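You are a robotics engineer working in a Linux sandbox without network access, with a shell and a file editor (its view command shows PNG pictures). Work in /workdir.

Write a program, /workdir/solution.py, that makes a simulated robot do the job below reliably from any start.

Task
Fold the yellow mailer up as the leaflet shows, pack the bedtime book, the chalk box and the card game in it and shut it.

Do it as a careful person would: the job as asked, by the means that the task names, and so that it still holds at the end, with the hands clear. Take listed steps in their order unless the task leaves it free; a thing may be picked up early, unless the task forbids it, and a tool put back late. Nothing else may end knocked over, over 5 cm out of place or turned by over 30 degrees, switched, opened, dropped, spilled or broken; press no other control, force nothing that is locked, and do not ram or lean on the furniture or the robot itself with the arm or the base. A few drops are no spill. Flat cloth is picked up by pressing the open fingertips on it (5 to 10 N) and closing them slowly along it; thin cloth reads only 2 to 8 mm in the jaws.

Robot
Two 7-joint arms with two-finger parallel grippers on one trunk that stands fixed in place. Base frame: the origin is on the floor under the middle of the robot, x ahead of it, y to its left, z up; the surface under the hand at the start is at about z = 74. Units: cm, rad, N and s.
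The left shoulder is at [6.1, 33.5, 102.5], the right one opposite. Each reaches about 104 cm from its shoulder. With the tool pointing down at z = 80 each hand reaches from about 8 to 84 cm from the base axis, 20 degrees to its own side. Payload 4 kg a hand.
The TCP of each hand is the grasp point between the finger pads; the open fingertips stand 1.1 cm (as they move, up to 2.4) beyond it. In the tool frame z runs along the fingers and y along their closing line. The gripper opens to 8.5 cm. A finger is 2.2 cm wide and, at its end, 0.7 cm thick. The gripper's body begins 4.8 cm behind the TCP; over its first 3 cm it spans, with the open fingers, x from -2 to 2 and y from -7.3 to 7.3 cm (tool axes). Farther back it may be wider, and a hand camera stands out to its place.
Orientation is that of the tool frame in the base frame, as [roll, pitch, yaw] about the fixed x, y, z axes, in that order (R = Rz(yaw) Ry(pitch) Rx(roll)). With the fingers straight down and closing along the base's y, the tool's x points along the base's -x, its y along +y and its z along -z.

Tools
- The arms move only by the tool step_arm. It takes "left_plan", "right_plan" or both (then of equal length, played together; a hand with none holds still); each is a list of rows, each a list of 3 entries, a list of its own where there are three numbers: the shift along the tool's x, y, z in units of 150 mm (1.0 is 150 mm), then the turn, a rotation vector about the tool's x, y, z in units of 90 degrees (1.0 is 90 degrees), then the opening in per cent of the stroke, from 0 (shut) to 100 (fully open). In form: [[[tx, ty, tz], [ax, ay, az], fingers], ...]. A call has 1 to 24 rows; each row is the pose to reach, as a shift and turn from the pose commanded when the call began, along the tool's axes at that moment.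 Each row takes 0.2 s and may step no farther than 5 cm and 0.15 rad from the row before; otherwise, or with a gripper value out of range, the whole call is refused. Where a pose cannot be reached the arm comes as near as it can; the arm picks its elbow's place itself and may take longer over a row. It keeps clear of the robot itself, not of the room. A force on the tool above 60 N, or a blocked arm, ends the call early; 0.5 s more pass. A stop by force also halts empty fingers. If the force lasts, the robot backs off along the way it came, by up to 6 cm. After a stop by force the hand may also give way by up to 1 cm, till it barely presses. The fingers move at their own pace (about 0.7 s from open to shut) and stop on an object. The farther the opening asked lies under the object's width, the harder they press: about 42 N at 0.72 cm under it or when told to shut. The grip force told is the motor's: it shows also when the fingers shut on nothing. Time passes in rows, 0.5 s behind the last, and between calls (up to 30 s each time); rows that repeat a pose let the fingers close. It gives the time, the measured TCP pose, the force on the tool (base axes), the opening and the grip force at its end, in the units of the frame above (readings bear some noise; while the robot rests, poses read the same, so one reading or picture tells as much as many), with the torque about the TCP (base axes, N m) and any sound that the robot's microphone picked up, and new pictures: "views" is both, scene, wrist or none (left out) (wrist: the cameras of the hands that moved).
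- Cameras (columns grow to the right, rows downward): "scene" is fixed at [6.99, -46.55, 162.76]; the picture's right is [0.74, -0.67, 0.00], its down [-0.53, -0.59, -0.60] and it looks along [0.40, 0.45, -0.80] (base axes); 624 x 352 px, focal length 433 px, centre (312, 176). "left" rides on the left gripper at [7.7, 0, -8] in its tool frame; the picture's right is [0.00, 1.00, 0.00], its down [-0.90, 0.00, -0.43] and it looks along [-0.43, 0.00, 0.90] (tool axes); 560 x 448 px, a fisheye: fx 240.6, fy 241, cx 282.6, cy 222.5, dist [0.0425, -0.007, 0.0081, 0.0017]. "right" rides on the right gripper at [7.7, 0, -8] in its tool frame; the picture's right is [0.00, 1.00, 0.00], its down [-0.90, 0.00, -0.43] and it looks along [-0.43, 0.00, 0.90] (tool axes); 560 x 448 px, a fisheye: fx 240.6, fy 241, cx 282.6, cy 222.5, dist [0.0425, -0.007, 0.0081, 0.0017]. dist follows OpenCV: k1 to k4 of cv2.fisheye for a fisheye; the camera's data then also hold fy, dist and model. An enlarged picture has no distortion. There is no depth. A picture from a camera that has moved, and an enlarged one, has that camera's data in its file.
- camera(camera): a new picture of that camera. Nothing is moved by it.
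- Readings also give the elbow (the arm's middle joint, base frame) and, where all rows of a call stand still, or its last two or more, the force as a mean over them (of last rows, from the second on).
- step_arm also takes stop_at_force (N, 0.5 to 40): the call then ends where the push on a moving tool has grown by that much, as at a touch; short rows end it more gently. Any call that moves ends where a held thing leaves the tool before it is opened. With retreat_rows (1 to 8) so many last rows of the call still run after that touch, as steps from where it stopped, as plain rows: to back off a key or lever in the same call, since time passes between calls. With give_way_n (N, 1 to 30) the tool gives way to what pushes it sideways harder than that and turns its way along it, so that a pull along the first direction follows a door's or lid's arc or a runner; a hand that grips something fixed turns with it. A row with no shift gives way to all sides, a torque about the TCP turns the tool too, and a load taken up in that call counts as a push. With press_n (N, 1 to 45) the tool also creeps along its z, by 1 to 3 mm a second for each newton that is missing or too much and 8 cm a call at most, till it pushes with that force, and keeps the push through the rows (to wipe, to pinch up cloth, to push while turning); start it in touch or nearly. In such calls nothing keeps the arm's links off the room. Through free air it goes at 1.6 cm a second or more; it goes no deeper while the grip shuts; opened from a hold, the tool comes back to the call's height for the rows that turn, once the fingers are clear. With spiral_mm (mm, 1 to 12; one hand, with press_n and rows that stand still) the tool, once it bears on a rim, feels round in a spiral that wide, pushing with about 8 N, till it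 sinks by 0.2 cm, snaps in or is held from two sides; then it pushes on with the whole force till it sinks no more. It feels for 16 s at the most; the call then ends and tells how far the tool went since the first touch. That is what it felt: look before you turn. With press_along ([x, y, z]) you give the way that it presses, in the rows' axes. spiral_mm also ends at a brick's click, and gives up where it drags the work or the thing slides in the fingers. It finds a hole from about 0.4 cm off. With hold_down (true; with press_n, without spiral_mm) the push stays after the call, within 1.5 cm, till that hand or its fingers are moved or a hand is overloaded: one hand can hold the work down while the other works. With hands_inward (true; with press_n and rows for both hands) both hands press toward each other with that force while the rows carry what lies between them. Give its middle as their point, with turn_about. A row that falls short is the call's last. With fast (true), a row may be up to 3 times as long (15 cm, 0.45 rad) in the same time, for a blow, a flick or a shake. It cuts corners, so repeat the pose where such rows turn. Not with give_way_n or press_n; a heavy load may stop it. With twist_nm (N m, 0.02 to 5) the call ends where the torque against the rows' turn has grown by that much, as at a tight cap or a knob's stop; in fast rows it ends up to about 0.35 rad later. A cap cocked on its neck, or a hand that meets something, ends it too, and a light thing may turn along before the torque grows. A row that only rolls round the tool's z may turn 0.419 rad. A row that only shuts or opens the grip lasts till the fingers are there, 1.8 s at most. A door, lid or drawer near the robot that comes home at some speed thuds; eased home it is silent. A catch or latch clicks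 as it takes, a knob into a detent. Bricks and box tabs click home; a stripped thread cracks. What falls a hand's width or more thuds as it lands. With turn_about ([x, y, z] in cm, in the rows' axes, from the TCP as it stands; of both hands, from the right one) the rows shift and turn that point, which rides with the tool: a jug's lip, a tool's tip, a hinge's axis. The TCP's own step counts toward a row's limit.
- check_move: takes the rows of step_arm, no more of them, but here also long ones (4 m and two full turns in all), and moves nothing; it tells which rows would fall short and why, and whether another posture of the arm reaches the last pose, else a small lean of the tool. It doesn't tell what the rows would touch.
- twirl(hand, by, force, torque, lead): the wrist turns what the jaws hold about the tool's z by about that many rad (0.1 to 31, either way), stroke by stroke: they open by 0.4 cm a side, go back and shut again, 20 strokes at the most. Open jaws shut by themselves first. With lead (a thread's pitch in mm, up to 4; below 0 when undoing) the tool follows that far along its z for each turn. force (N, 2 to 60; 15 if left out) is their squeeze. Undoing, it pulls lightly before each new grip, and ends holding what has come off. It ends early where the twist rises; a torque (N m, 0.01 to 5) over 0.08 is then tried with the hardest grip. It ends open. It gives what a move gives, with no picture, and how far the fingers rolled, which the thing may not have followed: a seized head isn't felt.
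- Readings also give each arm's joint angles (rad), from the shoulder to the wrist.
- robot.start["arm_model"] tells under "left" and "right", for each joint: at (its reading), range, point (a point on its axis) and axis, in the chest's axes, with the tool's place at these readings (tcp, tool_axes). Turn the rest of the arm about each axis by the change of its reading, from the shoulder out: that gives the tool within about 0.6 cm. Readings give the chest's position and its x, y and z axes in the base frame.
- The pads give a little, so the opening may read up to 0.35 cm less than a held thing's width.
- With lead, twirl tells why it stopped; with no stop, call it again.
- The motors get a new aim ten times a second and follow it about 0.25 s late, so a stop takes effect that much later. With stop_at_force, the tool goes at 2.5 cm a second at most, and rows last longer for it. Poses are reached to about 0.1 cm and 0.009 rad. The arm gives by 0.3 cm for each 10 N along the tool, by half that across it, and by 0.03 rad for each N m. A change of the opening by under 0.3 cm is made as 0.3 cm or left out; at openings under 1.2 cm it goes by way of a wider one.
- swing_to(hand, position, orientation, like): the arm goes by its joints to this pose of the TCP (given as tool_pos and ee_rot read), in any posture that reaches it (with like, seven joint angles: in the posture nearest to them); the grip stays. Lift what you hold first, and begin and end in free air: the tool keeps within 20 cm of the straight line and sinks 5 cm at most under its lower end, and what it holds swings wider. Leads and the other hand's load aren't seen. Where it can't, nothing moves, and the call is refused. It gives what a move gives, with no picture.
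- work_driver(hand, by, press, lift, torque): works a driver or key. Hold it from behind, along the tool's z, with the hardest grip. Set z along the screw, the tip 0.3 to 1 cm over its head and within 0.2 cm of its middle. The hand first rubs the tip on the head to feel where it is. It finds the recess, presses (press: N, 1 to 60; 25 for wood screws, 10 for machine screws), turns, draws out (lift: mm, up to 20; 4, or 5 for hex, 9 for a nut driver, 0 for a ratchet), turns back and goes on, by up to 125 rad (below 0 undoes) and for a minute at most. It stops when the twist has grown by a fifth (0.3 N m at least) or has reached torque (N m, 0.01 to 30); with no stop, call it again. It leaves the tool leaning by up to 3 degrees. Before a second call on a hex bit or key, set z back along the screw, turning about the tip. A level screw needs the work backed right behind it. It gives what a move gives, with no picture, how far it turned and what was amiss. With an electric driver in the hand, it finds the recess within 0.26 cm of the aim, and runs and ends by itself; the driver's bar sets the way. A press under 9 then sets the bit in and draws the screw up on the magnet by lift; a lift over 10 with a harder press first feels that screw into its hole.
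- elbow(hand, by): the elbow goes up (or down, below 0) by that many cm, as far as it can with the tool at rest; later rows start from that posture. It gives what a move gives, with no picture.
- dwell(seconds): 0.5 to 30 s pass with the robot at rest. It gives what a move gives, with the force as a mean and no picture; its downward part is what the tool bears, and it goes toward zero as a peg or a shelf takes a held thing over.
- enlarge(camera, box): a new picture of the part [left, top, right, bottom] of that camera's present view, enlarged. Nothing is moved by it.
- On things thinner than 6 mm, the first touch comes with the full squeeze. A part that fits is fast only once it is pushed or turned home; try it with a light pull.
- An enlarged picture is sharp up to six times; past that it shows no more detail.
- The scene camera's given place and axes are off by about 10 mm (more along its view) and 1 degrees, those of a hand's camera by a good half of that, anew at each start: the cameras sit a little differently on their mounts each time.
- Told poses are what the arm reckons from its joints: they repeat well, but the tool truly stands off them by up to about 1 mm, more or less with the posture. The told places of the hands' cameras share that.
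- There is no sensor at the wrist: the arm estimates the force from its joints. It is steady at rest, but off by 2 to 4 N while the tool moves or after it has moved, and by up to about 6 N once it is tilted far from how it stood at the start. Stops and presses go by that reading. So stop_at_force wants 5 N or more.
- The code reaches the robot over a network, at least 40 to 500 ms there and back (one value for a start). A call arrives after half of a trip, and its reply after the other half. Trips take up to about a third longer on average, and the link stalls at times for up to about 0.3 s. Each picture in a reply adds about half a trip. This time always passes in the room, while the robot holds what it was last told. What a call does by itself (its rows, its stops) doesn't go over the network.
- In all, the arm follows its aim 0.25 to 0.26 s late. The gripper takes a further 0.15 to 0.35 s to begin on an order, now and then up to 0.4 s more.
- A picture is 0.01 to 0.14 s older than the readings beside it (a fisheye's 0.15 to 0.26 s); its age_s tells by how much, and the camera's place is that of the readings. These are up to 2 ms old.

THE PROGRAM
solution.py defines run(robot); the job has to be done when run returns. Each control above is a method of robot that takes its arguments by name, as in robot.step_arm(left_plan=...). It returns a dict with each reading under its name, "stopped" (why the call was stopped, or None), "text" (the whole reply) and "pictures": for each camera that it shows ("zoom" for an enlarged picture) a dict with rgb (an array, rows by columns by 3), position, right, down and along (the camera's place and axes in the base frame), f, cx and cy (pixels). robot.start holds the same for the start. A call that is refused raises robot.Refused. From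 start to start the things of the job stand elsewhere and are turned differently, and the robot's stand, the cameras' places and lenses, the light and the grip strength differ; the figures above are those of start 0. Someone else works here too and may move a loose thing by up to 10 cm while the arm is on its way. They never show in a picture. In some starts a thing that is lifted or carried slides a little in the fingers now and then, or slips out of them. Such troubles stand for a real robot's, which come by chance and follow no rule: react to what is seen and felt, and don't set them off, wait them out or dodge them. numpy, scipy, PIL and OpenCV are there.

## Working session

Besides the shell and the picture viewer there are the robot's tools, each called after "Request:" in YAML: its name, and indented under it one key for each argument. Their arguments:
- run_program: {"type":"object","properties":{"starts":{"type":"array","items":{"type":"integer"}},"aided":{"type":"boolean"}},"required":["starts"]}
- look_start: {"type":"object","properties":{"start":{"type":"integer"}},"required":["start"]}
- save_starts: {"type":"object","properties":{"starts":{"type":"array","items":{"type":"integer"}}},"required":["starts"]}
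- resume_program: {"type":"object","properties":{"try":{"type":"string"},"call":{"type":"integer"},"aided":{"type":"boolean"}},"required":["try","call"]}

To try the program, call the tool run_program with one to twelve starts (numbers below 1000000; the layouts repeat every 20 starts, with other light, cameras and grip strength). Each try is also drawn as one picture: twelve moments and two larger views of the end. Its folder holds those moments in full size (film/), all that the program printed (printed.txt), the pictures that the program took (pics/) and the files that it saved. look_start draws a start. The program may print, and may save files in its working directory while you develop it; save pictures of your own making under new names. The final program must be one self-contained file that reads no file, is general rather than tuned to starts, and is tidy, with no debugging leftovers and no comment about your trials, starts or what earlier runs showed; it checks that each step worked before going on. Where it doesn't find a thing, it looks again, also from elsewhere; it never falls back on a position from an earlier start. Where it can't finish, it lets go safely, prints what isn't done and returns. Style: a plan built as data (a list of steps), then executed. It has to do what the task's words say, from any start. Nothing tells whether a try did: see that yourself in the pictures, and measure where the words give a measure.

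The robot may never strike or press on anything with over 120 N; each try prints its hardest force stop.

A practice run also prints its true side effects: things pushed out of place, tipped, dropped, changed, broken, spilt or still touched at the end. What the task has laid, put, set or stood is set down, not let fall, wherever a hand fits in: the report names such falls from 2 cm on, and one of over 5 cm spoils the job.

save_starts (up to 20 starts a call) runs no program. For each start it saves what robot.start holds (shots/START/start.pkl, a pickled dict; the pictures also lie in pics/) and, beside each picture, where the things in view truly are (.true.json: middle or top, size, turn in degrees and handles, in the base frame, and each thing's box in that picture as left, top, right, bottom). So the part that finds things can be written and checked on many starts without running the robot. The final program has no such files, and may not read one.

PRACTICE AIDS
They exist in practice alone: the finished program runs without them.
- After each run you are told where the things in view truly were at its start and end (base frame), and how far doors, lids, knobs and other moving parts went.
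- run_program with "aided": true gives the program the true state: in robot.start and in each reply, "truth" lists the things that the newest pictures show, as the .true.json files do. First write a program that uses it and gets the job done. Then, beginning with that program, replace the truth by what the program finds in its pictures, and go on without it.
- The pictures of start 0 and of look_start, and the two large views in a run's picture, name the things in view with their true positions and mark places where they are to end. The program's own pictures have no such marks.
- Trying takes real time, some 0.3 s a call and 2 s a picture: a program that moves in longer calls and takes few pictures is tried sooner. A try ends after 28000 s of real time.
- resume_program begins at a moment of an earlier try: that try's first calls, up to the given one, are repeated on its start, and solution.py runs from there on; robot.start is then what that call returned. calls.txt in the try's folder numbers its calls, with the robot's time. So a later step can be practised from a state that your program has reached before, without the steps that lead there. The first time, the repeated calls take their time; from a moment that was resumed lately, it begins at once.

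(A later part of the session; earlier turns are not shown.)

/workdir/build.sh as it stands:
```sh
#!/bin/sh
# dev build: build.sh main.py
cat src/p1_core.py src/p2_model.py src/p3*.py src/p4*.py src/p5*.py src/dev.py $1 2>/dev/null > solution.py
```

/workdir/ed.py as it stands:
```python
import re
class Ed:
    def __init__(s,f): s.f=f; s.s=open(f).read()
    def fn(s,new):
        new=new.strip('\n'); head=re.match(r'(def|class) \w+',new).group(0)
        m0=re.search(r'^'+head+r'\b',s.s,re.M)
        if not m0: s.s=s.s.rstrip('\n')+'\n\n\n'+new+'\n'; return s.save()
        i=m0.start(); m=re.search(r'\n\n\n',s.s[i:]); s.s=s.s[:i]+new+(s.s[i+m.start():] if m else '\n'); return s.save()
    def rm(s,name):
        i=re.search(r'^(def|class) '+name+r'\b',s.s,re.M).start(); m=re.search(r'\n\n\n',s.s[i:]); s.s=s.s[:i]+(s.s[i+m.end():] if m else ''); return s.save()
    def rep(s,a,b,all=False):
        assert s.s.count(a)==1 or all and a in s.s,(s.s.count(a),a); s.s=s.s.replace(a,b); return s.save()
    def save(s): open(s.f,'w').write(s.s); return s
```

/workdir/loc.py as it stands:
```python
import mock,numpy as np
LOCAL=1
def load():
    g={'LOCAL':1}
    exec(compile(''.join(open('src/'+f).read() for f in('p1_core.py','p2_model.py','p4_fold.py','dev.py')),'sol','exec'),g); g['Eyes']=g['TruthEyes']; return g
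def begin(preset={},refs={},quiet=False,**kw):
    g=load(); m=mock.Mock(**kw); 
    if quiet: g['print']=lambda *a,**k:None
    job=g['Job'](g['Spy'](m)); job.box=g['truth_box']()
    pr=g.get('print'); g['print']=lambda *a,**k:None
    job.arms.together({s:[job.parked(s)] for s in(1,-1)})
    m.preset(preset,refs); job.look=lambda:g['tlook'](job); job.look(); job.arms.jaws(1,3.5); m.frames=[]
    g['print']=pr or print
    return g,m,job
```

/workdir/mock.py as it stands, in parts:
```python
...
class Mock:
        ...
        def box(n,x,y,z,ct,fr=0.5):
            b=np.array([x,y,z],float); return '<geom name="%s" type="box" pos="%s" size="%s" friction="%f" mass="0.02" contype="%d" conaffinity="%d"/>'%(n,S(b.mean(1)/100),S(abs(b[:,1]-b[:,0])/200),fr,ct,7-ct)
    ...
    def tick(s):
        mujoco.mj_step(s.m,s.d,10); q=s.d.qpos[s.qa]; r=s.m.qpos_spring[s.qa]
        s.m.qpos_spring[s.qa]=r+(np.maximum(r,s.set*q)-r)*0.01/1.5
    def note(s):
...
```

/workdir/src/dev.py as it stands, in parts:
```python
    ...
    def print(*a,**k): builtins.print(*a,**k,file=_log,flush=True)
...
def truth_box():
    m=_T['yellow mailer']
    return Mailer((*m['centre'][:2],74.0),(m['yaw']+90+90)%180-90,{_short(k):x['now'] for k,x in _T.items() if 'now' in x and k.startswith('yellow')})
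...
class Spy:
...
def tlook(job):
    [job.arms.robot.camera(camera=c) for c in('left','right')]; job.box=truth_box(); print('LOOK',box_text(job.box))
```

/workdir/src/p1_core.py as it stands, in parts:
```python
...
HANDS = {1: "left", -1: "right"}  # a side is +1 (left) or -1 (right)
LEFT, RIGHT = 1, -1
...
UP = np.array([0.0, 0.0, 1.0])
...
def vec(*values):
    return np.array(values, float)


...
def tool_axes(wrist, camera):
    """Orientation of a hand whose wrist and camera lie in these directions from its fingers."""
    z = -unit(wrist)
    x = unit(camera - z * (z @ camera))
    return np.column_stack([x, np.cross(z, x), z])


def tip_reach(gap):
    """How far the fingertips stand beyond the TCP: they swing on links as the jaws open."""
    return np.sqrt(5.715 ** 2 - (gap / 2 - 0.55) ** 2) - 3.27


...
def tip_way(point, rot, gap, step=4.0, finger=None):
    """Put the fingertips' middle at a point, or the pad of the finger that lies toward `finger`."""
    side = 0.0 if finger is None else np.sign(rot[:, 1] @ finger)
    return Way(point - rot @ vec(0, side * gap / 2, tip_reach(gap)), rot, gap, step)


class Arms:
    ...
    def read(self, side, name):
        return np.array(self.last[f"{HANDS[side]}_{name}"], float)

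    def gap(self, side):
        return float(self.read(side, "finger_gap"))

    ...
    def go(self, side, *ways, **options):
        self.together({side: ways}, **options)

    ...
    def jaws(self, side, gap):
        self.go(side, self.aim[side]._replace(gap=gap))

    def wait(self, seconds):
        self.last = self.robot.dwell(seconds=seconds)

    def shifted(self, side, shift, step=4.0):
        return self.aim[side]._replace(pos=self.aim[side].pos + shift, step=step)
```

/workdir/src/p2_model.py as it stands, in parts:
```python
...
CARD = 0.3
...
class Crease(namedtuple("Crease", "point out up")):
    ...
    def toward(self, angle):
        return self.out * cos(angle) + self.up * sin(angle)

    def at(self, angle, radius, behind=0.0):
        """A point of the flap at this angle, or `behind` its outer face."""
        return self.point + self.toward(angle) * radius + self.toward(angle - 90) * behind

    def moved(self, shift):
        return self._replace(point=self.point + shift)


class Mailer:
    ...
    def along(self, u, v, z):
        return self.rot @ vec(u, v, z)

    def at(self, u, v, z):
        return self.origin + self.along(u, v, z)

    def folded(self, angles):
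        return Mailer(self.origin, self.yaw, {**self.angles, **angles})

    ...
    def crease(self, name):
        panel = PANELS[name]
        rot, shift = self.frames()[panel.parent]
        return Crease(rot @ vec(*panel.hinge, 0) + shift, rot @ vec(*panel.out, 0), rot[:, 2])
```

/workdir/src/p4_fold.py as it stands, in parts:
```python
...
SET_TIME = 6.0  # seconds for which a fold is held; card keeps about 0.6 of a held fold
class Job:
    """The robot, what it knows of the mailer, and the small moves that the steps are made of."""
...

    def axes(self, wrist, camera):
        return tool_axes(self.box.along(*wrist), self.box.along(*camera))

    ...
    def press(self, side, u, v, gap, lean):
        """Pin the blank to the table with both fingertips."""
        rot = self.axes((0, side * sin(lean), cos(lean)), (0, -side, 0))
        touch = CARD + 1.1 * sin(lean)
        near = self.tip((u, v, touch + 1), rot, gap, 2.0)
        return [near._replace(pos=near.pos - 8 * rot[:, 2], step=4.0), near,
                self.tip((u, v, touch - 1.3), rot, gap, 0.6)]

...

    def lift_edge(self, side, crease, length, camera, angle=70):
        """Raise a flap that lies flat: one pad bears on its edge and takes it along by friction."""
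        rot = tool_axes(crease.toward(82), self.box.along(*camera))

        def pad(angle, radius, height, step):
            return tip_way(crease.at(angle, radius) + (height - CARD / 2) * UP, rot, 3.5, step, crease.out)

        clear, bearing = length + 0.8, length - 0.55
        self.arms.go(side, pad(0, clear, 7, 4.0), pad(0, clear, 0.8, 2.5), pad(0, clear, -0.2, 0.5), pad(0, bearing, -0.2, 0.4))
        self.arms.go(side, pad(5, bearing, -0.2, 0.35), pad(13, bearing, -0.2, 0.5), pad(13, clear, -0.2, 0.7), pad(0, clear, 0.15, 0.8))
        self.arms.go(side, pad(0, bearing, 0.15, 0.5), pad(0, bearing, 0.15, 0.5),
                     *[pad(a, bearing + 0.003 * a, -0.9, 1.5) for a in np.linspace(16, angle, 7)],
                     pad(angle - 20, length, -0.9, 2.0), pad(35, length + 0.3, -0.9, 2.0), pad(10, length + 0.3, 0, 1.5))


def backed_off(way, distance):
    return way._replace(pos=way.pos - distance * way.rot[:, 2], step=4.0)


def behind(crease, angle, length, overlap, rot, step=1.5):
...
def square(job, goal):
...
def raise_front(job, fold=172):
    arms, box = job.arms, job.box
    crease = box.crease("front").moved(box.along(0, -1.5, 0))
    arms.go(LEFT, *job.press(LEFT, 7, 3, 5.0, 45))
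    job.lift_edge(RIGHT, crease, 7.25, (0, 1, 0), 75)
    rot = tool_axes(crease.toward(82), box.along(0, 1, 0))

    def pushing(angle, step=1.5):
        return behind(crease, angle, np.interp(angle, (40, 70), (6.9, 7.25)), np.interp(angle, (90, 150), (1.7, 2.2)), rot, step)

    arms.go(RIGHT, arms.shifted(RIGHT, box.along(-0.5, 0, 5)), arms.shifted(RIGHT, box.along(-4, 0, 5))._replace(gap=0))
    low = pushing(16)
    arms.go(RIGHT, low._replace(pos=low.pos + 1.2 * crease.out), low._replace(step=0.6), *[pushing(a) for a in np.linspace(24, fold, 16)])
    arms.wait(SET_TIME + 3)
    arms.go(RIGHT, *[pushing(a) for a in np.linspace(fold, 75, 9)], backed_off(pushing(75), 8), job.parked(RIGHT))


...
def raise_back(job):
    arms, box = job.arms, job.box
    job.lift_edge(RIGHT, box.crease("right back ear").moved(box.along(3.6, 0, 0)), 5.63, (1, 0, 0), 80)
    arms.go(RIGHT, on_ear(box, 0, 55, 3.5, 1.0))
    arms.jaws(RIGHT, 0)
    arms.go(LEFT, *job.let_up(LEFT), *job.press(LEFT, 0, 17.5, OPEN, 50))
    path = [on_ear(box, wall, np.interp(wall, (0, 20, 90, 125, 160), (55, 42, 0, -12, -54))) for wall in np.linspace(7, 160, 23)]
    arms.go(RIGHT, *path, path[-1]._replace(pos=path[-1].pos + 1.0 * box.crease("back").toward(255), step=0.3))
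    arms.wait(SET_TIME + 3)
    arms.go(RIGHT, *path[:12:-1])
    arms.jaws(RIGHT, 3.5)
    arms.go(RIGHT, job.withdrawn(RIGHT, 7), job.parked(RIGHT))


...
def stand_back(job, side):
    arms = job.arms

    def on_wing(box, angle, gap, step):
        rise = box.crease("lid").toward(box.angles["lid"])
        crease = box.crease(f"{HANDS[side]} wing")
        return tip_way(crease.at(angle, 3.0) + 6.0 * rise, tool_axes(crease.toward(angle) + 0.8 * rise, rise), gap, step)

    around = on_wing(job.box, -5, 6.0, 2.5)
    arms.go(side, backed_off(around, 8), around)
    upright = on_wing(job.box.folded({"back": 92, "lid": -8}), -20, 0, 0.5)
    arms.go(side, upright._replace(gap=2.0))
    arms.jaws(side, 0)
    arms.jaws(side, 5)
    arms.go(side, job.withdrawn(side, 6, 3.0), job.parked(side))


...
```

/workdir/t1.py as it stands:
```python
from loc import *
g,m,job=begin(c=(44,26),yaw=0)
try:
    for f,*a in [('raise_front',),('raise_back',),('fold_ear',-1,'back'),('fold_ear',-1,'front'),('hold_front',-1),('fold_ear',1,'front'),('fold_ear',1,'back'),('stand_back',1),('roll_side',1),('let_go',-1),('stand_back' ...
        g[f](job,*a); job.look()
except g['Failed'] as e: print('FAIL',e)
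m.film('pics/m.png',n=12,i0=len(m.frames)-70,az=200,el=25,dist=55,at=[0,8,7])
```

```bash
cd /workdir && ./lg 1 140 | grep -v "fold_ear:1[02]"
```

```text
runs/020_start1/ 06:26:23
[1] square:8 t5 L[-2  3 16] g2.1 e130 R[-3 -4 16] g2.0 e131 (44.3 11.9 0.0 -29 t0)   
[2] square:9 t9 L[ 4 -4 20] g2.0 e132 R[ -1 -10  15] g2.0 e118 (44.5 25.1 0.0 -2 t0)   
[3] square:10 t13 L[ 0  2 -1] g3.5 e130 R[-1 -1 -1] g3.5 e143 (44.3 25.3 0.1 -2 t0)   
LOOK (44.3 25.3 -2.0) 
[6] raise_front:3 t18 L[-3  2 24] g5.2 e123 (44.3 25.3 0.0 -2 t0)   
[7] lift_edge:8 t24 R[-7  1  3] g3.6 e123 (44.3 25.3 0.0 -2 t0)   
[8] lift_edge:9 t26 R[0 1 0] g3.5 e124 (44.4 25.3 0.0 -2 t0)   
[9] lift_edge:10 t30 R[0 0 0] g3.5 e124 (44.4 25.3 0.0 -2 t0)   
[10] raise_front:10 t32 R[0 1 0] g0.0 e127 (44.4 25.3 0.0 -2 t0)   
[11] raise_front:12 t38 R[-1  1  1] g0.0 e120 (44.4 25.3 0.0 -2 t0)   
[12] raise_front:13 t47 L[-3  2 24] g5.2 e123 R[-1  1  0] g0.0 e120 (44.4 25.3 0.0 -2 t0)   
[13] raise_front:14 t52 R[-1 -2  1] g3.5 e137 (44.4 25.3 0.0 -2 t0)   
LOOK (44.4 25.3 -2.0) 
[16] lift_edge:8 t58 R[-3 -9  5] g3.7 e124 (44.4 25.3 0.0 -2 t0)   
[17] lift_edge:9 t60 R[0 0 1] g3.5 e125 (44.4 25.3 0.0 -2 t0)   
[18] lift_edge:10 t64 R[0 1 1] g3.5 e125 (44.4 25.3 0.0 -2 t0)   
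[19] raise_back:3 t66 R[-1 -2  0] g3.5 e117 (44.4 25.3 0.0 -2 t0)   
[20] raise_back:4 t68 R[-1 -2  0] g0.0 e117 (44.4 25.3 0.0 -2 t0)   
[21] raise_back:5 t69 L[ 0  2 -2] g4.9 e125 (44.3 25.3 0.1 -2 t0)  ['stopped in row 4 (left hand): the held thing left the tool; the command
[22] raise_back:5 t73 L[-4  4 26] g8.6 e120 (44.3 25.3 0.1 -2 t0)   
[23] raise_back:7 t79 R[-2 -3  0] g0.0 e100 (44.3 25.3 0.1 -2 t0)   
[24] raise_back:7 t84 R[-2 -1  1] g0.0 e126 (44.3 25.3 0.1 -2 t0)   
[25] raise_back:8 t94 L[-3  5 27] g8.6 e120 R[-2 -1  1] g0.0 e126 (44.3 25.3 0.1 -2 t0)   
[26] raise_back:9 t98 R[-3 -4 -1] g0.0 e99 (44.4 25.3 0.1 -2 t0)   
[27] raise_back:10 t99 R[-3 -4 -2] g3.5 e99 (44.4 25.3 0.1 -2 t0)   
[28] raise_back:11 t102 R[-2 -3 -1] g3.5 e136 (44.4 25.3 0.1 -2 t0)   
LOOK (44.4 25.3 -2.0) 
[32] fold_ear:11 t111 R[-3 -3  0] g0.0 e119 (44.4 25.3 0.1 -2 t0)   
[34] fold_ear:13 t121 R[-1 -2 -2] g0.0 e121 (44.4 25.3 0.1 -2 t0)   
LOOK (44.4 25.3 -2.0) 
[38] fold_ear:11 t129 R[ 0 -4  0] g0.0 e121 (44.4 25.3 0.1 -2 t0)   
[40] fold_ear:13 t139 R[-1  0 -2] g0.0 e130 (44.4 25.3 0.1 -2 t0)   
LOOK (44.4 25.3 -2.0) 
[43] hold_front:3 t143 R[-1 -1  1] g4.0 e128 (44.4 25.3 0.1 -2 t0)   
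[44] hold_front:4 t145 R[-1 -2  0] g0.0 e128 (44.4 25.3 0.1 -2 t0)   
[45] hold_front:5 t148 L[ 0  1 -2] g3.5 e135 (44.4 25.3 0.1 -2 t0)   
LOOK (44.4 25.3 -2.0) 
[49] fold_ear:11 t156 L[ 1  2 -2] g0.0 e123 (44.4 25.3 0.1 -2 t0)   
[51] fold_ear:13 t166 L[ 1  3 -4] g0.0 e124 (44.4 25.3 0.1 -2 t0)   
LOOK (44.4 25.3 -2.0) 
[55] fold_ear:11 t175 L[ 1  2 -2] g0.0 e128 (44.4 25.3 0.1 -2 t0)   
[57] fold_ear:13 t185 L[ 0  2 -2] g0.0 e131 (44.4 25.3 0.1 -2 t0)   
LOOK (44.4 25.3 -2.0) 
[60] stand_back:9 t188 L[-1  1 -2] g6.0 e109 (44.4 25.3 0.1 -2 t0)  ['left hand out of reach, approached as far as the arm can: row 5 (row 5
FAIL a pose was out of reach
```

```bash
cd /workdir && cat > e.py <<'E'
Eyes=TruthEyes
def run(robot):
    job=Job(Spy(robot)); job.box=box=truth_box(); a=job.arms
    def lift(crease,length,camera,lean,gap):
        rot = tool_axes(crease.toward(90-lean), box.along(*camera))
        def pad(angle, radius, height, step):
            return tip_way(crease.at(angle, radius) + (height - CARD / 2) * UP, rot, gap, step, crease.out)
        clear, bearing = length + 0.8, length - 0.55
        a.go(RIGHT, pad(0, clear, 9, 4.0), pad(0, clear, 0.8, 2.5), pad(0, clear, -0.2, 0.5));a.go(RIGHT, pad(0, bearing, -0.2, 0.4))
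        a.go(RIGHT, pad(5, bearing, -0.2, 0.35), pad(13, bearing, -0.2, 0.7))
        a.go(RIGHT, *[pad(x, bearing, -0.2, 1.5) for x in (22,31,40)])
        a.go(RIGHT, *[pad(x, bearing+.1, -0.2, 1.5) for x in (50,60)])
        a.wait(2); a.wait(2)
        a.go(RIGHT, pad(50,clear,0,1),pad(50,clear,6,3))
    lift(box.crease("front").moved(box.along(0, -4, 0)),7.25,(0,1,0),8,3.5)
    lift(box.crease("right back ear").moved(box.along(3.6, 0, 0)), 5.63, (1, 0, 0),3.5,8.5)
E
./build.sh e.py
```

```text
(no output)
```

Request:
resume_program:
  try: "020_start1"
  call: 6
  aided: true

```text
start 1: the program ran to its end; ended at 54 s after 16 calls; force stops 0; side effects: parcel is still touched; parcel back is still touched; picture: runs/021_start1/film.png
truly, at the start (base frame, cm): yellow mailer middle [44.3, 11.9, 74.1], turned -119.0 degrees; bedtime book middle [53.2, -39.5, 75.3], turned 109.0 degrees; yellow mailer inside top [44.6, 11.7, 74.3], turned -119.0 degrees; chalk box middle [50.3, -31.2, 75.3], turned 19.0 degrees; card game middle [47.4, -22.9, 75.3], turned 19.0 degrees; yellow mailer back wall middle [52.9, 7.2, 74.1], turned to -0.0 degrees (shut 90.0, open 0.0); gift tray middle [50.3, -31.2, 74.5], turned 19.0 degrees; yellow mailer front wall middle [35.7, 16.6, 74.1], turned to 0.0 degrees (shut 90.0, open 0.0); yellow mailer right outer wall middle [37.8, 0.0, 74.1], turned to 0.0 degrees (shut 90.0, open 0.0); yellow mailer left outer wall middle [50.7, 23.8, 74.1], turned to 0.0 degrees (shut 90.0, open 0.0); yellow mailer right back ear middle [46.9, -3.5, 74.1], turned to 0.0 degrees (shut 90.0, open 0.0); yellow mailer left back ear middle [58.6, 18.1, 74.1], turned to 0.0 degrees (shut 90.0, open 0.0); yellow mailer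 right front ear middle [29.9, 5.8, 74.1], turned to -0.0 degrees (shut 90.0, open 0.0); yellow mailer left front ear middle [41.6, 27.3, 74.1], turned to -0.0 degrees (shut 90.0, open 0.0); yellow mailer right wall top middle [35.9, -3.5, 74.1], turned to 0.0 degrees (shut 90.0, open 0.0); yellow mailer left wall top middle [52.6, 27.3, 74.1], turned to 0.0 degrees (shut 90.0, open 0.0)
truly, at the end (base frame, cm): yellow mailer middle [44.5, 25.3, 74.1], turned -91.0 degrees; bedtime book middle [53.2, -39.5, 75.3], turned 109.0 degrees; yellow mailer inside top [44.9, 25.3, 74.3], turned -91.0 degrees; chalk box middle [50.3, -31.2, 75.3], turned 19.0 degrees; card game middle [47.4, -22.9, 75.3], turned 19.0 degrees; yellow mailer back wall middle [54.3, 25.1, 74.1], turned to -0.0 degrees (shut 90.0, open 0.0); yellow mailer left back ear middle [54.4, 37.3, 74.2], turned to 0.0 degrees (shut 90.0, open 0.0); yellow mailer right back ear middle [53.9, 13.2, 75.6], turned to 30.4 degrees (shut 90.0, open 0.0); yellow mailer left outer wall middle [44.8, 38.8, 74.2], turned to 0.4 degrees (shut 90.0, open 0.0); yellow mailer lid middle [63.9, 24.9, 74.2], turned to 0.0 degrees (shut 90.0, open 0.0); yellow mailer left lid wing middle [64.2, 36.3, 74.2], turned to 0.0 degrees (shut 90.0, open 0.0); yellow mailer left wall top middle [44.8, 42.7, 74.2], turned to 0.4 degrees (shut 90.0, open 0.0); yellow mailer right lid wing middle [63.7, 13.4, 74.2], turned to 0.0 degrees (shut 90.0, open 0.0); yellow mailer right outer wall middle [44.2, 11.8, 74.2], turned to 0.4 degrees (shut 90.0, open 0.0); yellow mailer front wall middle [35.1, 25.4, 75.8], turned to 26.8 degrees (shut 90.0, open 0.0); yellow mailer right wall top middle [44.1, 7.8, 74.2], turned to 0.3 degrees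 (shut 90.0, open 0.0)
truly, parts that move: yellow mailer back wall turns from 90 (shut) to 0 (open) degrees: -0 at the start, -0 to 0.1 on the way, -0 at the end; yellow mailer front wall turns from 90 (shut) to 0 (open) degrees: 0 at the start, 0 to 52.6 on the way, 26.8 at the end; yellow mailer right outer wall turns from 90 (shut) to 0 (open) degrees: 0 at the start, 0 to 0.4 on the way, 0.4 at the end; yellow mailer left outer wall turns from 90 (shut) to 0 (open) degrees: 0 at the start, 0 to 0.4 on the way, 0.4 at the end; yellow mailer right back ear turns from 90 (shut) to 0 (open) degrees: 0 at the start, 0 to 57.3 on the way, 30.4 at the end; yellow mailer left back ear turns from 90 (shut) to 0 (open) degrees: 0 at the start, 0 to 0 on the way, 0 at the end; yellow mailer right front ear turns from 90 (shut) to 0 (open) degrees: -0 at the start, -0 to -0 on the way, 0 at the end; yellow mailer left front ear turns from 90 (shut) to 0 (open) degrees: -0 at the start, -0 to -0 on the way, -0 at the end
```

```bash
cd /workdir && ./lg 1 140
```

```text
runs/021_start1/ 06:28:52
[1] lift:5 t23 R[-1  1  4] g3.5 e126 (44.3 25.3 0.0 -2 t0)   
[2] lift:5 t24 R[-7  2  4] g3.6 e125 (44.3 25.3 0.0 -2 t0)   
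[3] lift:6 t26 R[-5  1 -4] g3.6 e126 (44.4 25.3 0.1 -1 t0) f=8  
[4] lift:7 t28 R[-8 -1  0] g3.6 e127 (44.5 25.2 0.1 -1 t0) f=32  
[5] lift:8 t29 R[-9 -2  3] g3.6 e127 (44.5 25.2 0.0 -1 t0) f=52  
[6] lift:9 t31 L[-1  2 24] g5.2 e123 R[-9 -2  4] g3.6 e127 (44.5 25.3 0.0 -1 t0)   
[7] lift:9 t34 L[-1  2 24] g5.2 e123 R[-9 -2  4] g3.6 e127 (44.5 25.3 0.0 -1 t0)   
[8] lift:10 t36 R[ 1  2 -1] g3.5 e130 (44.5 25.3 0.0 -1 t0) f=26  
[9] lift:5 t40 R[-1 -1  4] g8.5 e121 (44.5 25.3 0.0 -1 t0)   
[10] lift:5 t42 R[-1 -9  6] g8.6 e120 (44.5 25.3 0.0 -1 t0)   
[11] lift:6 t44 R[ 0 -8  1] g8.6 e120 (44.5 25.3 0.0 -1 t0) rbe=8  
[12] lift:7 t45 R[ -3 -10   5] g8.6 e121 (44.5 25.3 0.0 -1 t0) rbe=35  
[13] lift:8 t46 R[-3 -8  8] g8.6 e120 (44.5 25.3 0.0 -1 t0) rbe=57  
[14] lift:9 t49 L[-2  2 24] g5.2 e123 R[-2 -8  8] g8.6 e120 (44.5 25.3 0.0 -1 t0)   
[15] lift:9 t52 L[-1  2 24] g5.2 e123 R[-2 -8  8] g8.6 e120 (44.5 25.3 0.0 -1 t0)   
[16] lift:10 t54 R[-1  0 -1] g8.5 e124 (44.5 25.3 0.0 -1 t0) rbe=30  
```

```bash
cd /workdir
python3 - <<'E'
from ed import Ed
m=Ed('mock.py')
m.rep("s.m.qpos_spring[s.qa]=r+(np.maximum(r,s.set*q)-r)*0.01/1.5","""s.mx=np.maximum(getattr(s,'mx',0*q),np.maximum(abs(q),(abs(r)+.122)/.58*(abs(r)>.01))); e=.122+(.955-s.set)*s.mx
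        s.m.qpos_spring[s.qa]=r+(np.clip(r,q-e,q+e)-r)*0.01/1.5; s.m.dof_frictionloss[s.qa-1]=s.m.jnt_stiffness[s.m.dof_jntid[s.qa-1]]*(.01+.06*s.mx)""")
e=Ed('src/p4_fold.py')
i=e.s.index("        self.arms.go(side, pad(5, bearing"); j=e.s.index("\n\n\ndef backed_off")
e.s=e.s[:i]+'''        self.arms.go(side, pad(5, bearing, -0.2, 0.35), pad(13, bearing, -0.2, 0.7),
                     *[pad(a, bearing + 0.003 * a, -0.2, 1.5) for a in np.linspace(22, 70, 6)])
        self.arms.wait(SET_TIME / 2)
        self.arms.go(side, pad(50, length, -0.2, 2.0), pad(35, clear, -0.2, 2.0), pad(10, clear, 0, 1.5))'''+e.s[j:]
e.rep("camera, angle=70):","camera):").rep("(0, 1, 0), 75)","(0, 1, 0))").rep("(1, 0, 0), 80)","(1, 0, 0))").rep("box.along(0, -1.5, 0))","box.along(0, -3.5, 0))")
e.rep('''folded({"back": 92, "lid": -8}), -20, 0, 0.5)''','''folded({"back": 91, "lid": 0}), -28, 0, 0.5)''').rep('''    arms.jaws(side, 0)
    arms.jaws(side, 5)''','''    arms.jaws(side, 0)
    arms.wait(SET_TIME / 2)
    arms.go(side, on_wing(job.box.folded({"back": 91, "lid": 0}), -10, 0, 0.5))
    arms.jaws(side, 5)''')
E
cat > e.py <<'E'
Eyes=TruthEyes
def run(robot):
    job=Job(Spy(robot)); job.box=truth_box(); a=job.arms
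    try:
        square(job,vec(np.clip(job.box.origin[0],43,46),26,74)); tlook(job)
        for f,*x in [(raise_front,),(raise_back,),(fold_ear,-1,'back'),(fold_ear,-1,'front'),(hold_front,-1),(fold_ear,1,'back'),(fold_ear,1,'front'),(stand_back,1),(roll_side,1),(let_go,-1),(stand_back,-1),(roll_side,-1),(let_go,-1),(let_go,1)]:
            f(job,*x); tlook(job); A=job.box.angles
            if A['front']<70 or f is raise_back and A['back']<70 or f is roll_side and A[HANDS[x[0]]+' top']<60: break
    except Failed as e: print('FAIL',e)
E
./build.sh e.py; python3 t1.py | grep "LOOK\|FAIL\|UNREA" | cut -c1-200
```

```text
LOOK (44.0 26.0 0.1) f=100 lfe=-9 rfe=-9
LOOK (43.9 26.0 -0.2) f=86 b=96 l=-6 lfe=-9 lbe=-8 lt=-2 li=2 rfe=-9 rbe=-13
LOOK (43.9 26.2 -0.3) f=87 b=82 l=-10 lfe=-9 lbe=-8 lt=-2 li=2 rfe=-9 rbe=88
LOOK (43.9 26.3 -0.2) f=86 b=81 l=-10 lfe=-9 lbe=-8 lt=-2 li=2 rfe=90 rbe=88
LOOK (43.9 26.2 -0.3) f=90 b=81 l=-10 lfe=-9 lbe=-8 rfe=90 rbe=88
LOOK (43.9 26.2 -0.2) f=90 b=81 l=-9 lfe=90 lbe=-8 rfe=89 rbe=87
LOOK (43.9 26.2 -0.3) f=90 b=87 l=-9 lfe=90 lbe=86 rfe=89 rbe=87
LOOK (43.9 26.2 -0.1) f=90 b=90 l=-7 lfe=90 lbe=86 lw=-8 rfe=88 rbe=86
LOOK (43.9 26.3 -0.1) f=90 b=89 l=-8 lfe=90 lbe=90 lw=-8 lo=89 lt=89 li=92 rfe=88 rbe=86
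LOOK (43.8 26.3 -0.2) f=90 b=89 l=-8 lfe=90 lbe=90 lw=-8 lo=89 lt=89 li=92 rfe=88 rbe=86
LOOK (43.9 26.3 -0.2) f=90 b=90 l=-7 lfe=90 lbe=90 lw=-8 lo=89 lt=90 li=90 rfe=87 rbe=85 rw=-8
LOOK (43.9 26.3 -0.2) f=90 b=89 l=-8 lfe=90 lbe=90 lw=-8 lo=89 lt=89 li=91 rfe=90 rbe=90 rw=-8 ro=89 rt=89 ri=92
```

Request:
run_program:
  starts: [1]
  aided: true

```text
start 1: the program ran to its end; ended at 55 s after 16 calls; force stops 0; side effects: parcel is still touched; parcel back is still touched; picture: runs/022_start1/film.png
truly, at the start (base frame, cm): yellow mailer middle [44.3, 11.9, 74.1], turned -119.0 degrees; bedtime book middle [53.2, -39.5, 75.3], turned 109.0 degrees; yellow mailer inside top [44.6, 11.7, 74.3], turned -119.0 degrees; chalk box middle [50.3, -31.2, 75.3], turned 19.0 degrees; card game middle [47.4, -22.9, 75.3], turned 19.0 degrees; yellow mailer back wall middle [52.9, 7.2, 74.1], turned to -0.0 degrees (shut 90.0, open 0.0); gift tray middle [50.3, -31.2, 74.5], turned 19.0 degrees; yellow mailer front wall middle [35.7, 16.6, 74.1], turned to 0.0 degrees (shut 90.0, open 0.0); yellow mailer right outer wall middle [37.8, 0.0, 74.1], turned to 0.0 degrees (shut 90.0, open 0.0); yellow mailer left outer wall middle [50.7, 23.8, 74.1], turned to 0.0 degrees (shut 90.0, open 0.0); yellow mailer right back ear middle [46.9, -3.5, 74.1], turned to 0.0 degrees (shut 90.0, open 0.0); yellow mailer left back ear middle [58.6, 18.1, 74.1], turned to 0.0 degrees (shut 90.0, open 0.0); yellow mailer right front ear middle [29.9, 5.8, 74.1], turned to -0.0 degrees (shut 90.0, open 0.0); yellow mailer left front ear middle [41.6, 27.3, 74.1], turned to -0.0 degrees (shut 90.0, open 0.0); yellow mailer right wall top middle [35.9,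 -3.5, 74.1], turned to 0.0 degrees (shut 90.0, open 0.0); yellow mailer left wall top middle [52.6, 27.3, 74.1], turned to 0.0 degrees (shut 90.0, open 0.0)
truly, at the end (base frame, cm): yellow mailer middle [44.4, 25.3, 74.1], turned -92.0 degrees; bedtime book middle [53.2, -39.5, 75.3], turned 109.0 degrees; yellow mailer inside top [44.8, 25.3, 74.3], turned -92.0 degrees; chalk box middle [50.3, -31.2, 75.3], turned 19.0 degrees; card game middle [47.4, -22.9, 75.3], turned 19.0 degrees; yellow mailer back wall middle [54.2, 25.0, 74.1], turned to -0.0 degrees (shut 90.0, open 0.0); yellow mailer left back ear middle [54.4, 37.3, 74.2], turned to 0.0 degrees (shut 90.0, open 0.0); yellow mailer left outer wall middle [44.8, 38.8, 74.2], turned to 0.0 degrees (shut 90.0, open 0.0); yellow mailer lid middle [63.8, 24.7, 74.1], turned to 0.0 degrees (shut 90.0, open 0.0); yellow mailer left lid wing middle [64.2, 36.2, 74.2], turned to 0.0 degrees (shut 90.0, open 0.0); yellow mailer left wall top middle [44.9, 42.8, 74.2], turned to 0.3 degrees (shut 90.0, open 0.0); yellow mailer right back ear middle [53.7, 12.8, 74.2], turned to 0.0 degrees (shut 90.0, open 0.0); yellow mailer front wall middle [34.6, 25.6, 74.2], turned to -0.0 degrees (shut 90.0, open 0.0); yellow mailer left front ear middle [35.1, 37.8, 74.2], turned to 0.0 degrees (shut 90.0, open 0.0); yellow mailer left inner wall middle [45.0, 46.7, 74.2], turned to 0.2 degrees (shut 90.0, open 0.0); yellow mailer right outer wall middle [44.0, 11.8, 74.2], turned to 0.0 degrees (shut 90.0, open 0.0)
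truly, parts that move: yellow mailer back wall turns from 90 (shut) to 0 (open) degrees: -0 at the start, -0 to -0 on the way, -0 at the end; yellow mailer front wall turns from 90 (shut) to 0 (open) degrees: 0 at the start, 0 to 0.1 on the way, -0 at the end; yellow mailer right outer wall turns from 90 (shut) to 0 (open) degrees: 0 at the start, 0 to 0 on the way, 0 at the end; yellow mailer left outer wall turns from 90 (shut) to 0 (open) degrees: 0 at the start, 0 to 0 on the way, 0 at the end; yellow mailer right back ear turns from 90 (shut) to 0 (open) degrees: 0 at the start, 0 to 0 on the way, 0 at the end; yellow mailer left back ear turns from 90 (shut) to 0 (open) degrees: 0 at the start, 0 to 0 on the way, 0 at the end; yellow mailer right front ear turns from 90 (shut) to 0 (open) degrees: -0 at the start, -0 to -0 on the way, 0 at the end; yellow mailer left front ear turns from 90 (shut) to 0 (open) degrees: -0 at the start, -0 to -0 on the way, 0 at the end
```

```bash
cd /workdir && ./lg 1 140 | grep -v "fold_ear:1[023]\|lift_edge\|square"
```

```text
runs/022_start1/ 06:31:57
LOOK (44.3 25.3 -2.0) 
[6] raise_front:3 t18 L[-3  2 24] g5.2 e123 (44.3 25.3 0.0 -2 t0)   
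[11] raise_front:10 t34 R[0 0 0] g0.0 e129 (44.4 25.3 0.0 -2 t0)   
[12] raise_front:12 t40 R[-2  2  2] g0.0 e122 (44.4 25.3 0.0 -2 t0)   
[13] raise_front:13 t50 L[-3  2 24] g5.2 e123 R[-2  2  2] g0.0 e122 (44.4 25.3 0.0 -2 t0)   
[14] raise_front:14 t54 R[-2 -1 -1] g3.5 e136 (44.4 25.3 0.0 -2 t0)   
LOOK (44.4 25.3 -2.0) 
```

```bash
cd /workdir && cp e.py e_fold.py && cat > e.py <<'E'
Eyes=TruthEyes
def run(robot):
    job=Job(Spy(robot)); job.box=box=truth_box(); a=job.arms
    np.set_printoptions(precision=2)
    def show(c,L):
        R=Rotation.from_euler('xyz',a.read(RIGHT,'ee_rot')).as_matrix(); g=a.gap(RIGHT); s=np.sign(R[:,1]@c.out)
        p=a.read(RIGHT,'tool_pos')+R@vec(0,s*g/2,tip_reach(g)); print('   pad edge: out %.2f z %.2f'%((p-c.point)@c.out-L,p[2]-74),'lag',a.read(RIGHT,'tool_pos')-a.aim[RIGHT].pos)
    c=box.crease("front").moved(box.along(0, -3.5, 0)); show(c,7.25)
    a.go(RIGHT,a.shifted(RIGHT,vec(-1,0,3)))
    def lift(crease,length,camera,lean,gap):
        rot = tool_axes(crease.toward(90-lean), box.along(*camera))
        def pad(angle, radius, height, step):
            return tip_way(crease.at(angle, radius) + (height - CARD / 2) * UP, rot, gap, step, crease.out)
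        clear, bearing = length + 0.8, length - 0.8
        a.go(RIGHT, pad(0, clear, 9, 4.0), pad(0, clear, 0.8, 2.5), pad(0, clear, -0.25, 0.5)); show(crease,length)
        for d in(.4,0,-.4,-.8): a.go(RIGHT, pad(0, length+d, -0.25, 0.4)); show(crease,length)
        a.go(RIGHT, pad(5, bearing, -0.2, 0.3), pad(13, bearing+.2, -0.2, 0.7));show(crease,length)
        a.go(RIGHT, pad(13,clear,0,1),pad(13,clear,6,3))
    lift(c,7.25,(0,1,0),3.5,8.5)
    lift(box.crease("right back ear").moved(box.along(3.6, 0, 0)), 5.63, (1, 0, 0),3.5,8.5)
E
./build.sh e.py
```

```text
(no output)
```

Request:
resume_program:
  try: "022_start1"
  call: 7
  aided: true

```text
start 1: the program ran to its end; ended at 48 s after 15 calls; force stops 0; side effects: parcel is still touched; parcel back is still touched; picture: runs/023_start1/film.png
truly, at the start (base frame, cm): yellow mailer middle [44.3, 11.9, 74.1], turned -119.0 degrees; bedtime book middle [53.2, -39.5, 75.3], turned 109.0 degrees; yellow mailer inside top [44.6, 11.7, 74.3], turned -119.0 degrees; chalk box middle [50.3, -31.2, 75.3], turned 19.0 degrees; card game middle [47.4, -22.9, 75.3], turned 19.0 degrees; yellow mailer back wall middle [52.9, 7.2, 74.1], turned to -0.0 degrees (shut 90.0, open 0.0); gift tray middle [50.3, -31.2, 74.5], turned 19.0 degrees; yellow mailer front wall middle [35.7, 16.6, 74.1], turned to 0.0 degrees (shut 90.0, open 0.0); yellow mailer right outer wall middle [37.8, 0.0, 74.1], turned to 0.0 degrees (shut 90.0, open 0.0); yellow mailer left outer wall middle [50.7, 23.8, 74.1], turned to 0.0 degrees (shut 90.0, open 0.0); yellow mailer right back ear middle [46.9, -3.5, 74.1], turned to 0.0 degrees (shut 90.0, open 0.0); yellow mailer left back ear middle [58.6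, 18.1, 74.1], turned to 0.0 degrees (shut 90.0, open 0.0); yellow mailer right front ear middle [29.9, 5.8, 74.1], turned to -0.0 degrees (shut 90.0, open 0.0); yellow mailer left front ear middle [41.6, 27.3, 74.1], turned to -0.0 degrees (shut 90.0, open 0.0); yellow mailer right wall top middle [35.9, -3.5, 74.1], turned to 0.0 degrees (shut 90.0, open 0.0); yellow mailer left wall top middle [52.6, 27.3, 74.1], turned to 0.0 degrees (shut 90.0, open 0.0)
truly, at the end (base frame, cm): yellow mailer middle [44.6, 25.3, 74.1], turned -91.0 degrees; bedtime book middle [53.2, -39.5, 75.3], turned 109.0 degrees; yellow mailer inside top [45.0, 25.3, 74.3], turned -91.0 degrees; chalk box middle [50.3, -31.2, 75.3], turned 19.0 degrees; card game middle [47.4, -22.9, 75.3], turned 19.0 degrees; yellow mailer back wall middle [54.4, 25.1, 74.1], turned to -0.0 degrees (shut 90.0, open 0.0); yellow mailer left back ear middle [54.5, 37.4, 74.2], turned to 0.0 degrees (shut 90.0, open 0.0); yellow mailer right back ear middle [54.1, 12.9, 74.1], turned to 0.0 degrees (shut 90.0, open 0.0); yellow mailer left outer wall middle [44.9, 38.8, 74.2], turned to 0.0 degrees (shut 90.0, open 0.0); yellow mailer right outer wall middle [44.4, 11.8, 74.1], turned to -0.0 degrees (shut 90.0, open 0.0); yellow mailer right lid wing middle [63.9, 13.5, 74.2], turned to 0.1 degrees (shut 90.0, open 0.0); yellow mailer lid middle [64.1, 24.9, 74.1], turned to 0.0 degrees (shut 90.0, open 0.0); yellow mailer right wall top middle [44.3, 7.8, 74.2], turned to 0.3 degrees (shut 90.0, open 0.0); yellow mailer left lid wing middle [64.3, 36.4, 74.2], turned to 0.0 degrees (shut 90.0, open 0.0); yellow mailer left wall top middle [44.9, 42.8, 74.2], turned to 0.4 degrees (shut 90.0, open 0.0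); yellow mailer right inner wall middle [44.2, 3.9, 74.2], turned to 0.2 degrees (shut 90.0, open 0.0)
truly, parts that move: yellow mailer back wall turns from 90 (shut) to 0 (open) degrees: -0 at the start, -0 to -0 on the way, -0 at the end; yellow mailer front wall turns from 90 (shut) to 0 (open) degrees: 0 at the start, 0 to 7.1 on the way, -0 at the end; yellow mailer right outer wall turns from 90 (shut) to 0 (open) degrees: 0 at the start, 0 to 0 on the way, -0 at the end; yellow mailer left outer wall turns from 90 (shut) to 0 (open) degrees: 0 at the start, 0 to 0 on the way, 0 at the end; yellow mailer right back ear turns from 90 (shut) to 0 (open) degrees: 0 at the start, 0 to 6.2 on the way, 0 at the end; yellow mailer left back ear turns from 90 (shut) to 0 (open) degrees: 0 at the start, 0 to 0 on the way, 0 at the end; yellow mailer right front ear turns from 90 (shut) to 0 (open) degrees: -0 at the start, -0 to -0 on the way, 0 at the end; yellow mailer left front ear turns from 90 (shut) to 0 (open) degrees: -0 at the start, -0 to -0 on the way, -0 at the end
```

```bash
cd /workdir && ./lg 1 140
```

```text
runs/023_start1/ 06:34:06
   pad edge: out -0.04 z 0.07 lag [0. 0. 0.]
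[1] run:7 t25 R[ 0  0 -1] g3.5 e126 (44.3 25.3 0.0 -2 t0)   
[2] lift:5 t27 R[-2 -2  8] g8.6 e123 (44.3 25.3 0.0 -2 t0)   
   pad edge: out 0.64 z 0.02 lag [ 0.19 -0.03  0.26]
[3] lift:6 t28 R[-6 -1  8] g8.6 e123 (44.3 25.3 0.0 -2 t0)   
   pad edge: out 0.45 z 0.07 lag [-0.01 -0.01  0.29]
[4] lift:6 t29 R[-7  1  8] g8.6 e123 (44.3 25.3 0.0 -2 t0)   
   pad edge: out 0.02 z 0.05 lag [0.02 0.06 0.27]
[5] lift:6 t30 R[-11   0   8] g8.6 e123 (44.3 25.3 0.0 -2 t0)   
   pad edge: out -0.01 z 0.05 lag [-0.34  0.09  0.24]
[6] lift:6 t31 R[-15  -1   9] g8.6 e122 (44.3 25.3 0.0 -2 t0)   
   pad edge: out -0.01 z 0.04 lag [-0.73  0.12  0.21]
[7] lift:7 t33 R[-9  0 -3] g8.6 e123 (44.6 25.3 0.1 -1 t0) f=7  
   pad edge: out -0.41 z 0.92 lag [-0.33 -0.1  -0.4 ]
[8] lift:8 t36 R[0 1 1] g8.5 e127 (44.6 25.3 0.0 -1 t0) f=0  
[9] lift:5 t40 R[-1  0  5] g8.5 e121 (44.6 25.3 0.0 -1 t0)   
   pad edge: out 0.82 z 0.06 lag [ 0.43 -0.02  0.3 ]
[10] lift:6 t41 R[-1 -3  5] g8.5 e120 (44.6 25.3 0.0 -1 t0)   
   pad edge: out 0.49 z 0.04 lag [ 0.5  -0.09  0.27]
[11] lift:6 t42 R[-1 -4  6] g8.5 e120 (44.6 25.3 0.0 -1 t0)   
   pad edge: out 0.23 z 0.06 lag [ 0.5  -0.22  0.27]
[12] lift:6 t44 R[-2 -6  7] g8.6 e120 (44.6 25.3 0.0 -1 t0)   
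   pad edge: out -0.09 z 0.06 lag [ 0.51 -0.28  0.24]
[13] lift:6 t44 R[ -2 -11   8] g8.6 e120 (44.6 25.3 0.0 -1 t0)   
   pad edge: out -0.12 z 0.06 lag [ 0.51 -0.64  0.21]
[14] lift:7 t46 R[-1 -7  0] g8.5 e120 (44.6 25.3 0.0 -1 t0) rbe=6  
   pad edge: out -0.16 z 0.67 lag [ 0.47 -0.56 -0.3 ]
[15] lift:8 t48 R[ 0 -1  1] g8.5 e124 (44.6 25.3 0.0 -1 t0) rbe=0  
```

```bash
cd /workdir && cat > e.py <<'E'
Eyes=TruthEyes
def run(robot):
    global print
    job=Job(Spy(robot)); job.box=box=truth_box(); a=job.arms
    P=print; print=lambda *a,**k:None
    square(job,vec(np.clip(job.box.origin[0],43,46),26,74)); tlook(job)
    a.go(LEFT, *job.press(LEFT, 7, 3, 5.0, 45))
    import itertools
    for name,off,length,camera in(("front",(0,-3.5,0),7.25,(0,1,0)),("right back ear",(3.6,0,0),5.63,(1,0,0))):
      first=True
      for (lean,gap) in((8,3.5),(3.5,8.5)):
        res=[]
        for push,down,speed in itertools.product((.45,.9),(-.1,-.35),(.12,.35)):
            box=truth_box(); crease=box.folded({name:0}).crease(name).moved(box.along(*off))
            rot = tool_axes(crease.toward(90-lean), box.along(*camera))
            def pad(angle, radius, height, step):
                return tip_way(crease.at(angle, radius) + (height - CARD / 2) * UP, rot, gap, step, crease.out)
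            clear, bearing = length + 0.8, length - push
            if first: a.go(RIGHT,a.shifted(RIGHT,5*UP),pad(0, clear, 7, 4.0)); first=False
            a.go(RIGHT, pad(0, clear, 0.8, 2.5), pad(0, clear, down, 0.5),pad(0, bearing, down, 0.4)); F=a.read(RIGHT,'force')
            a.go(RIGHT, pad(6, bearing, -0.2, speed), pad(14, bearing, -0.2, 0.7))
            res.append('%d(%d,%d)'%(truth_box().angles[name],F@crease.out,F[2]))
            a.go(RIGHT, pad(13,clear,0,1))
        P(name,lean,*res)
E
./build.sh e.py
```

```text
(no output)
```

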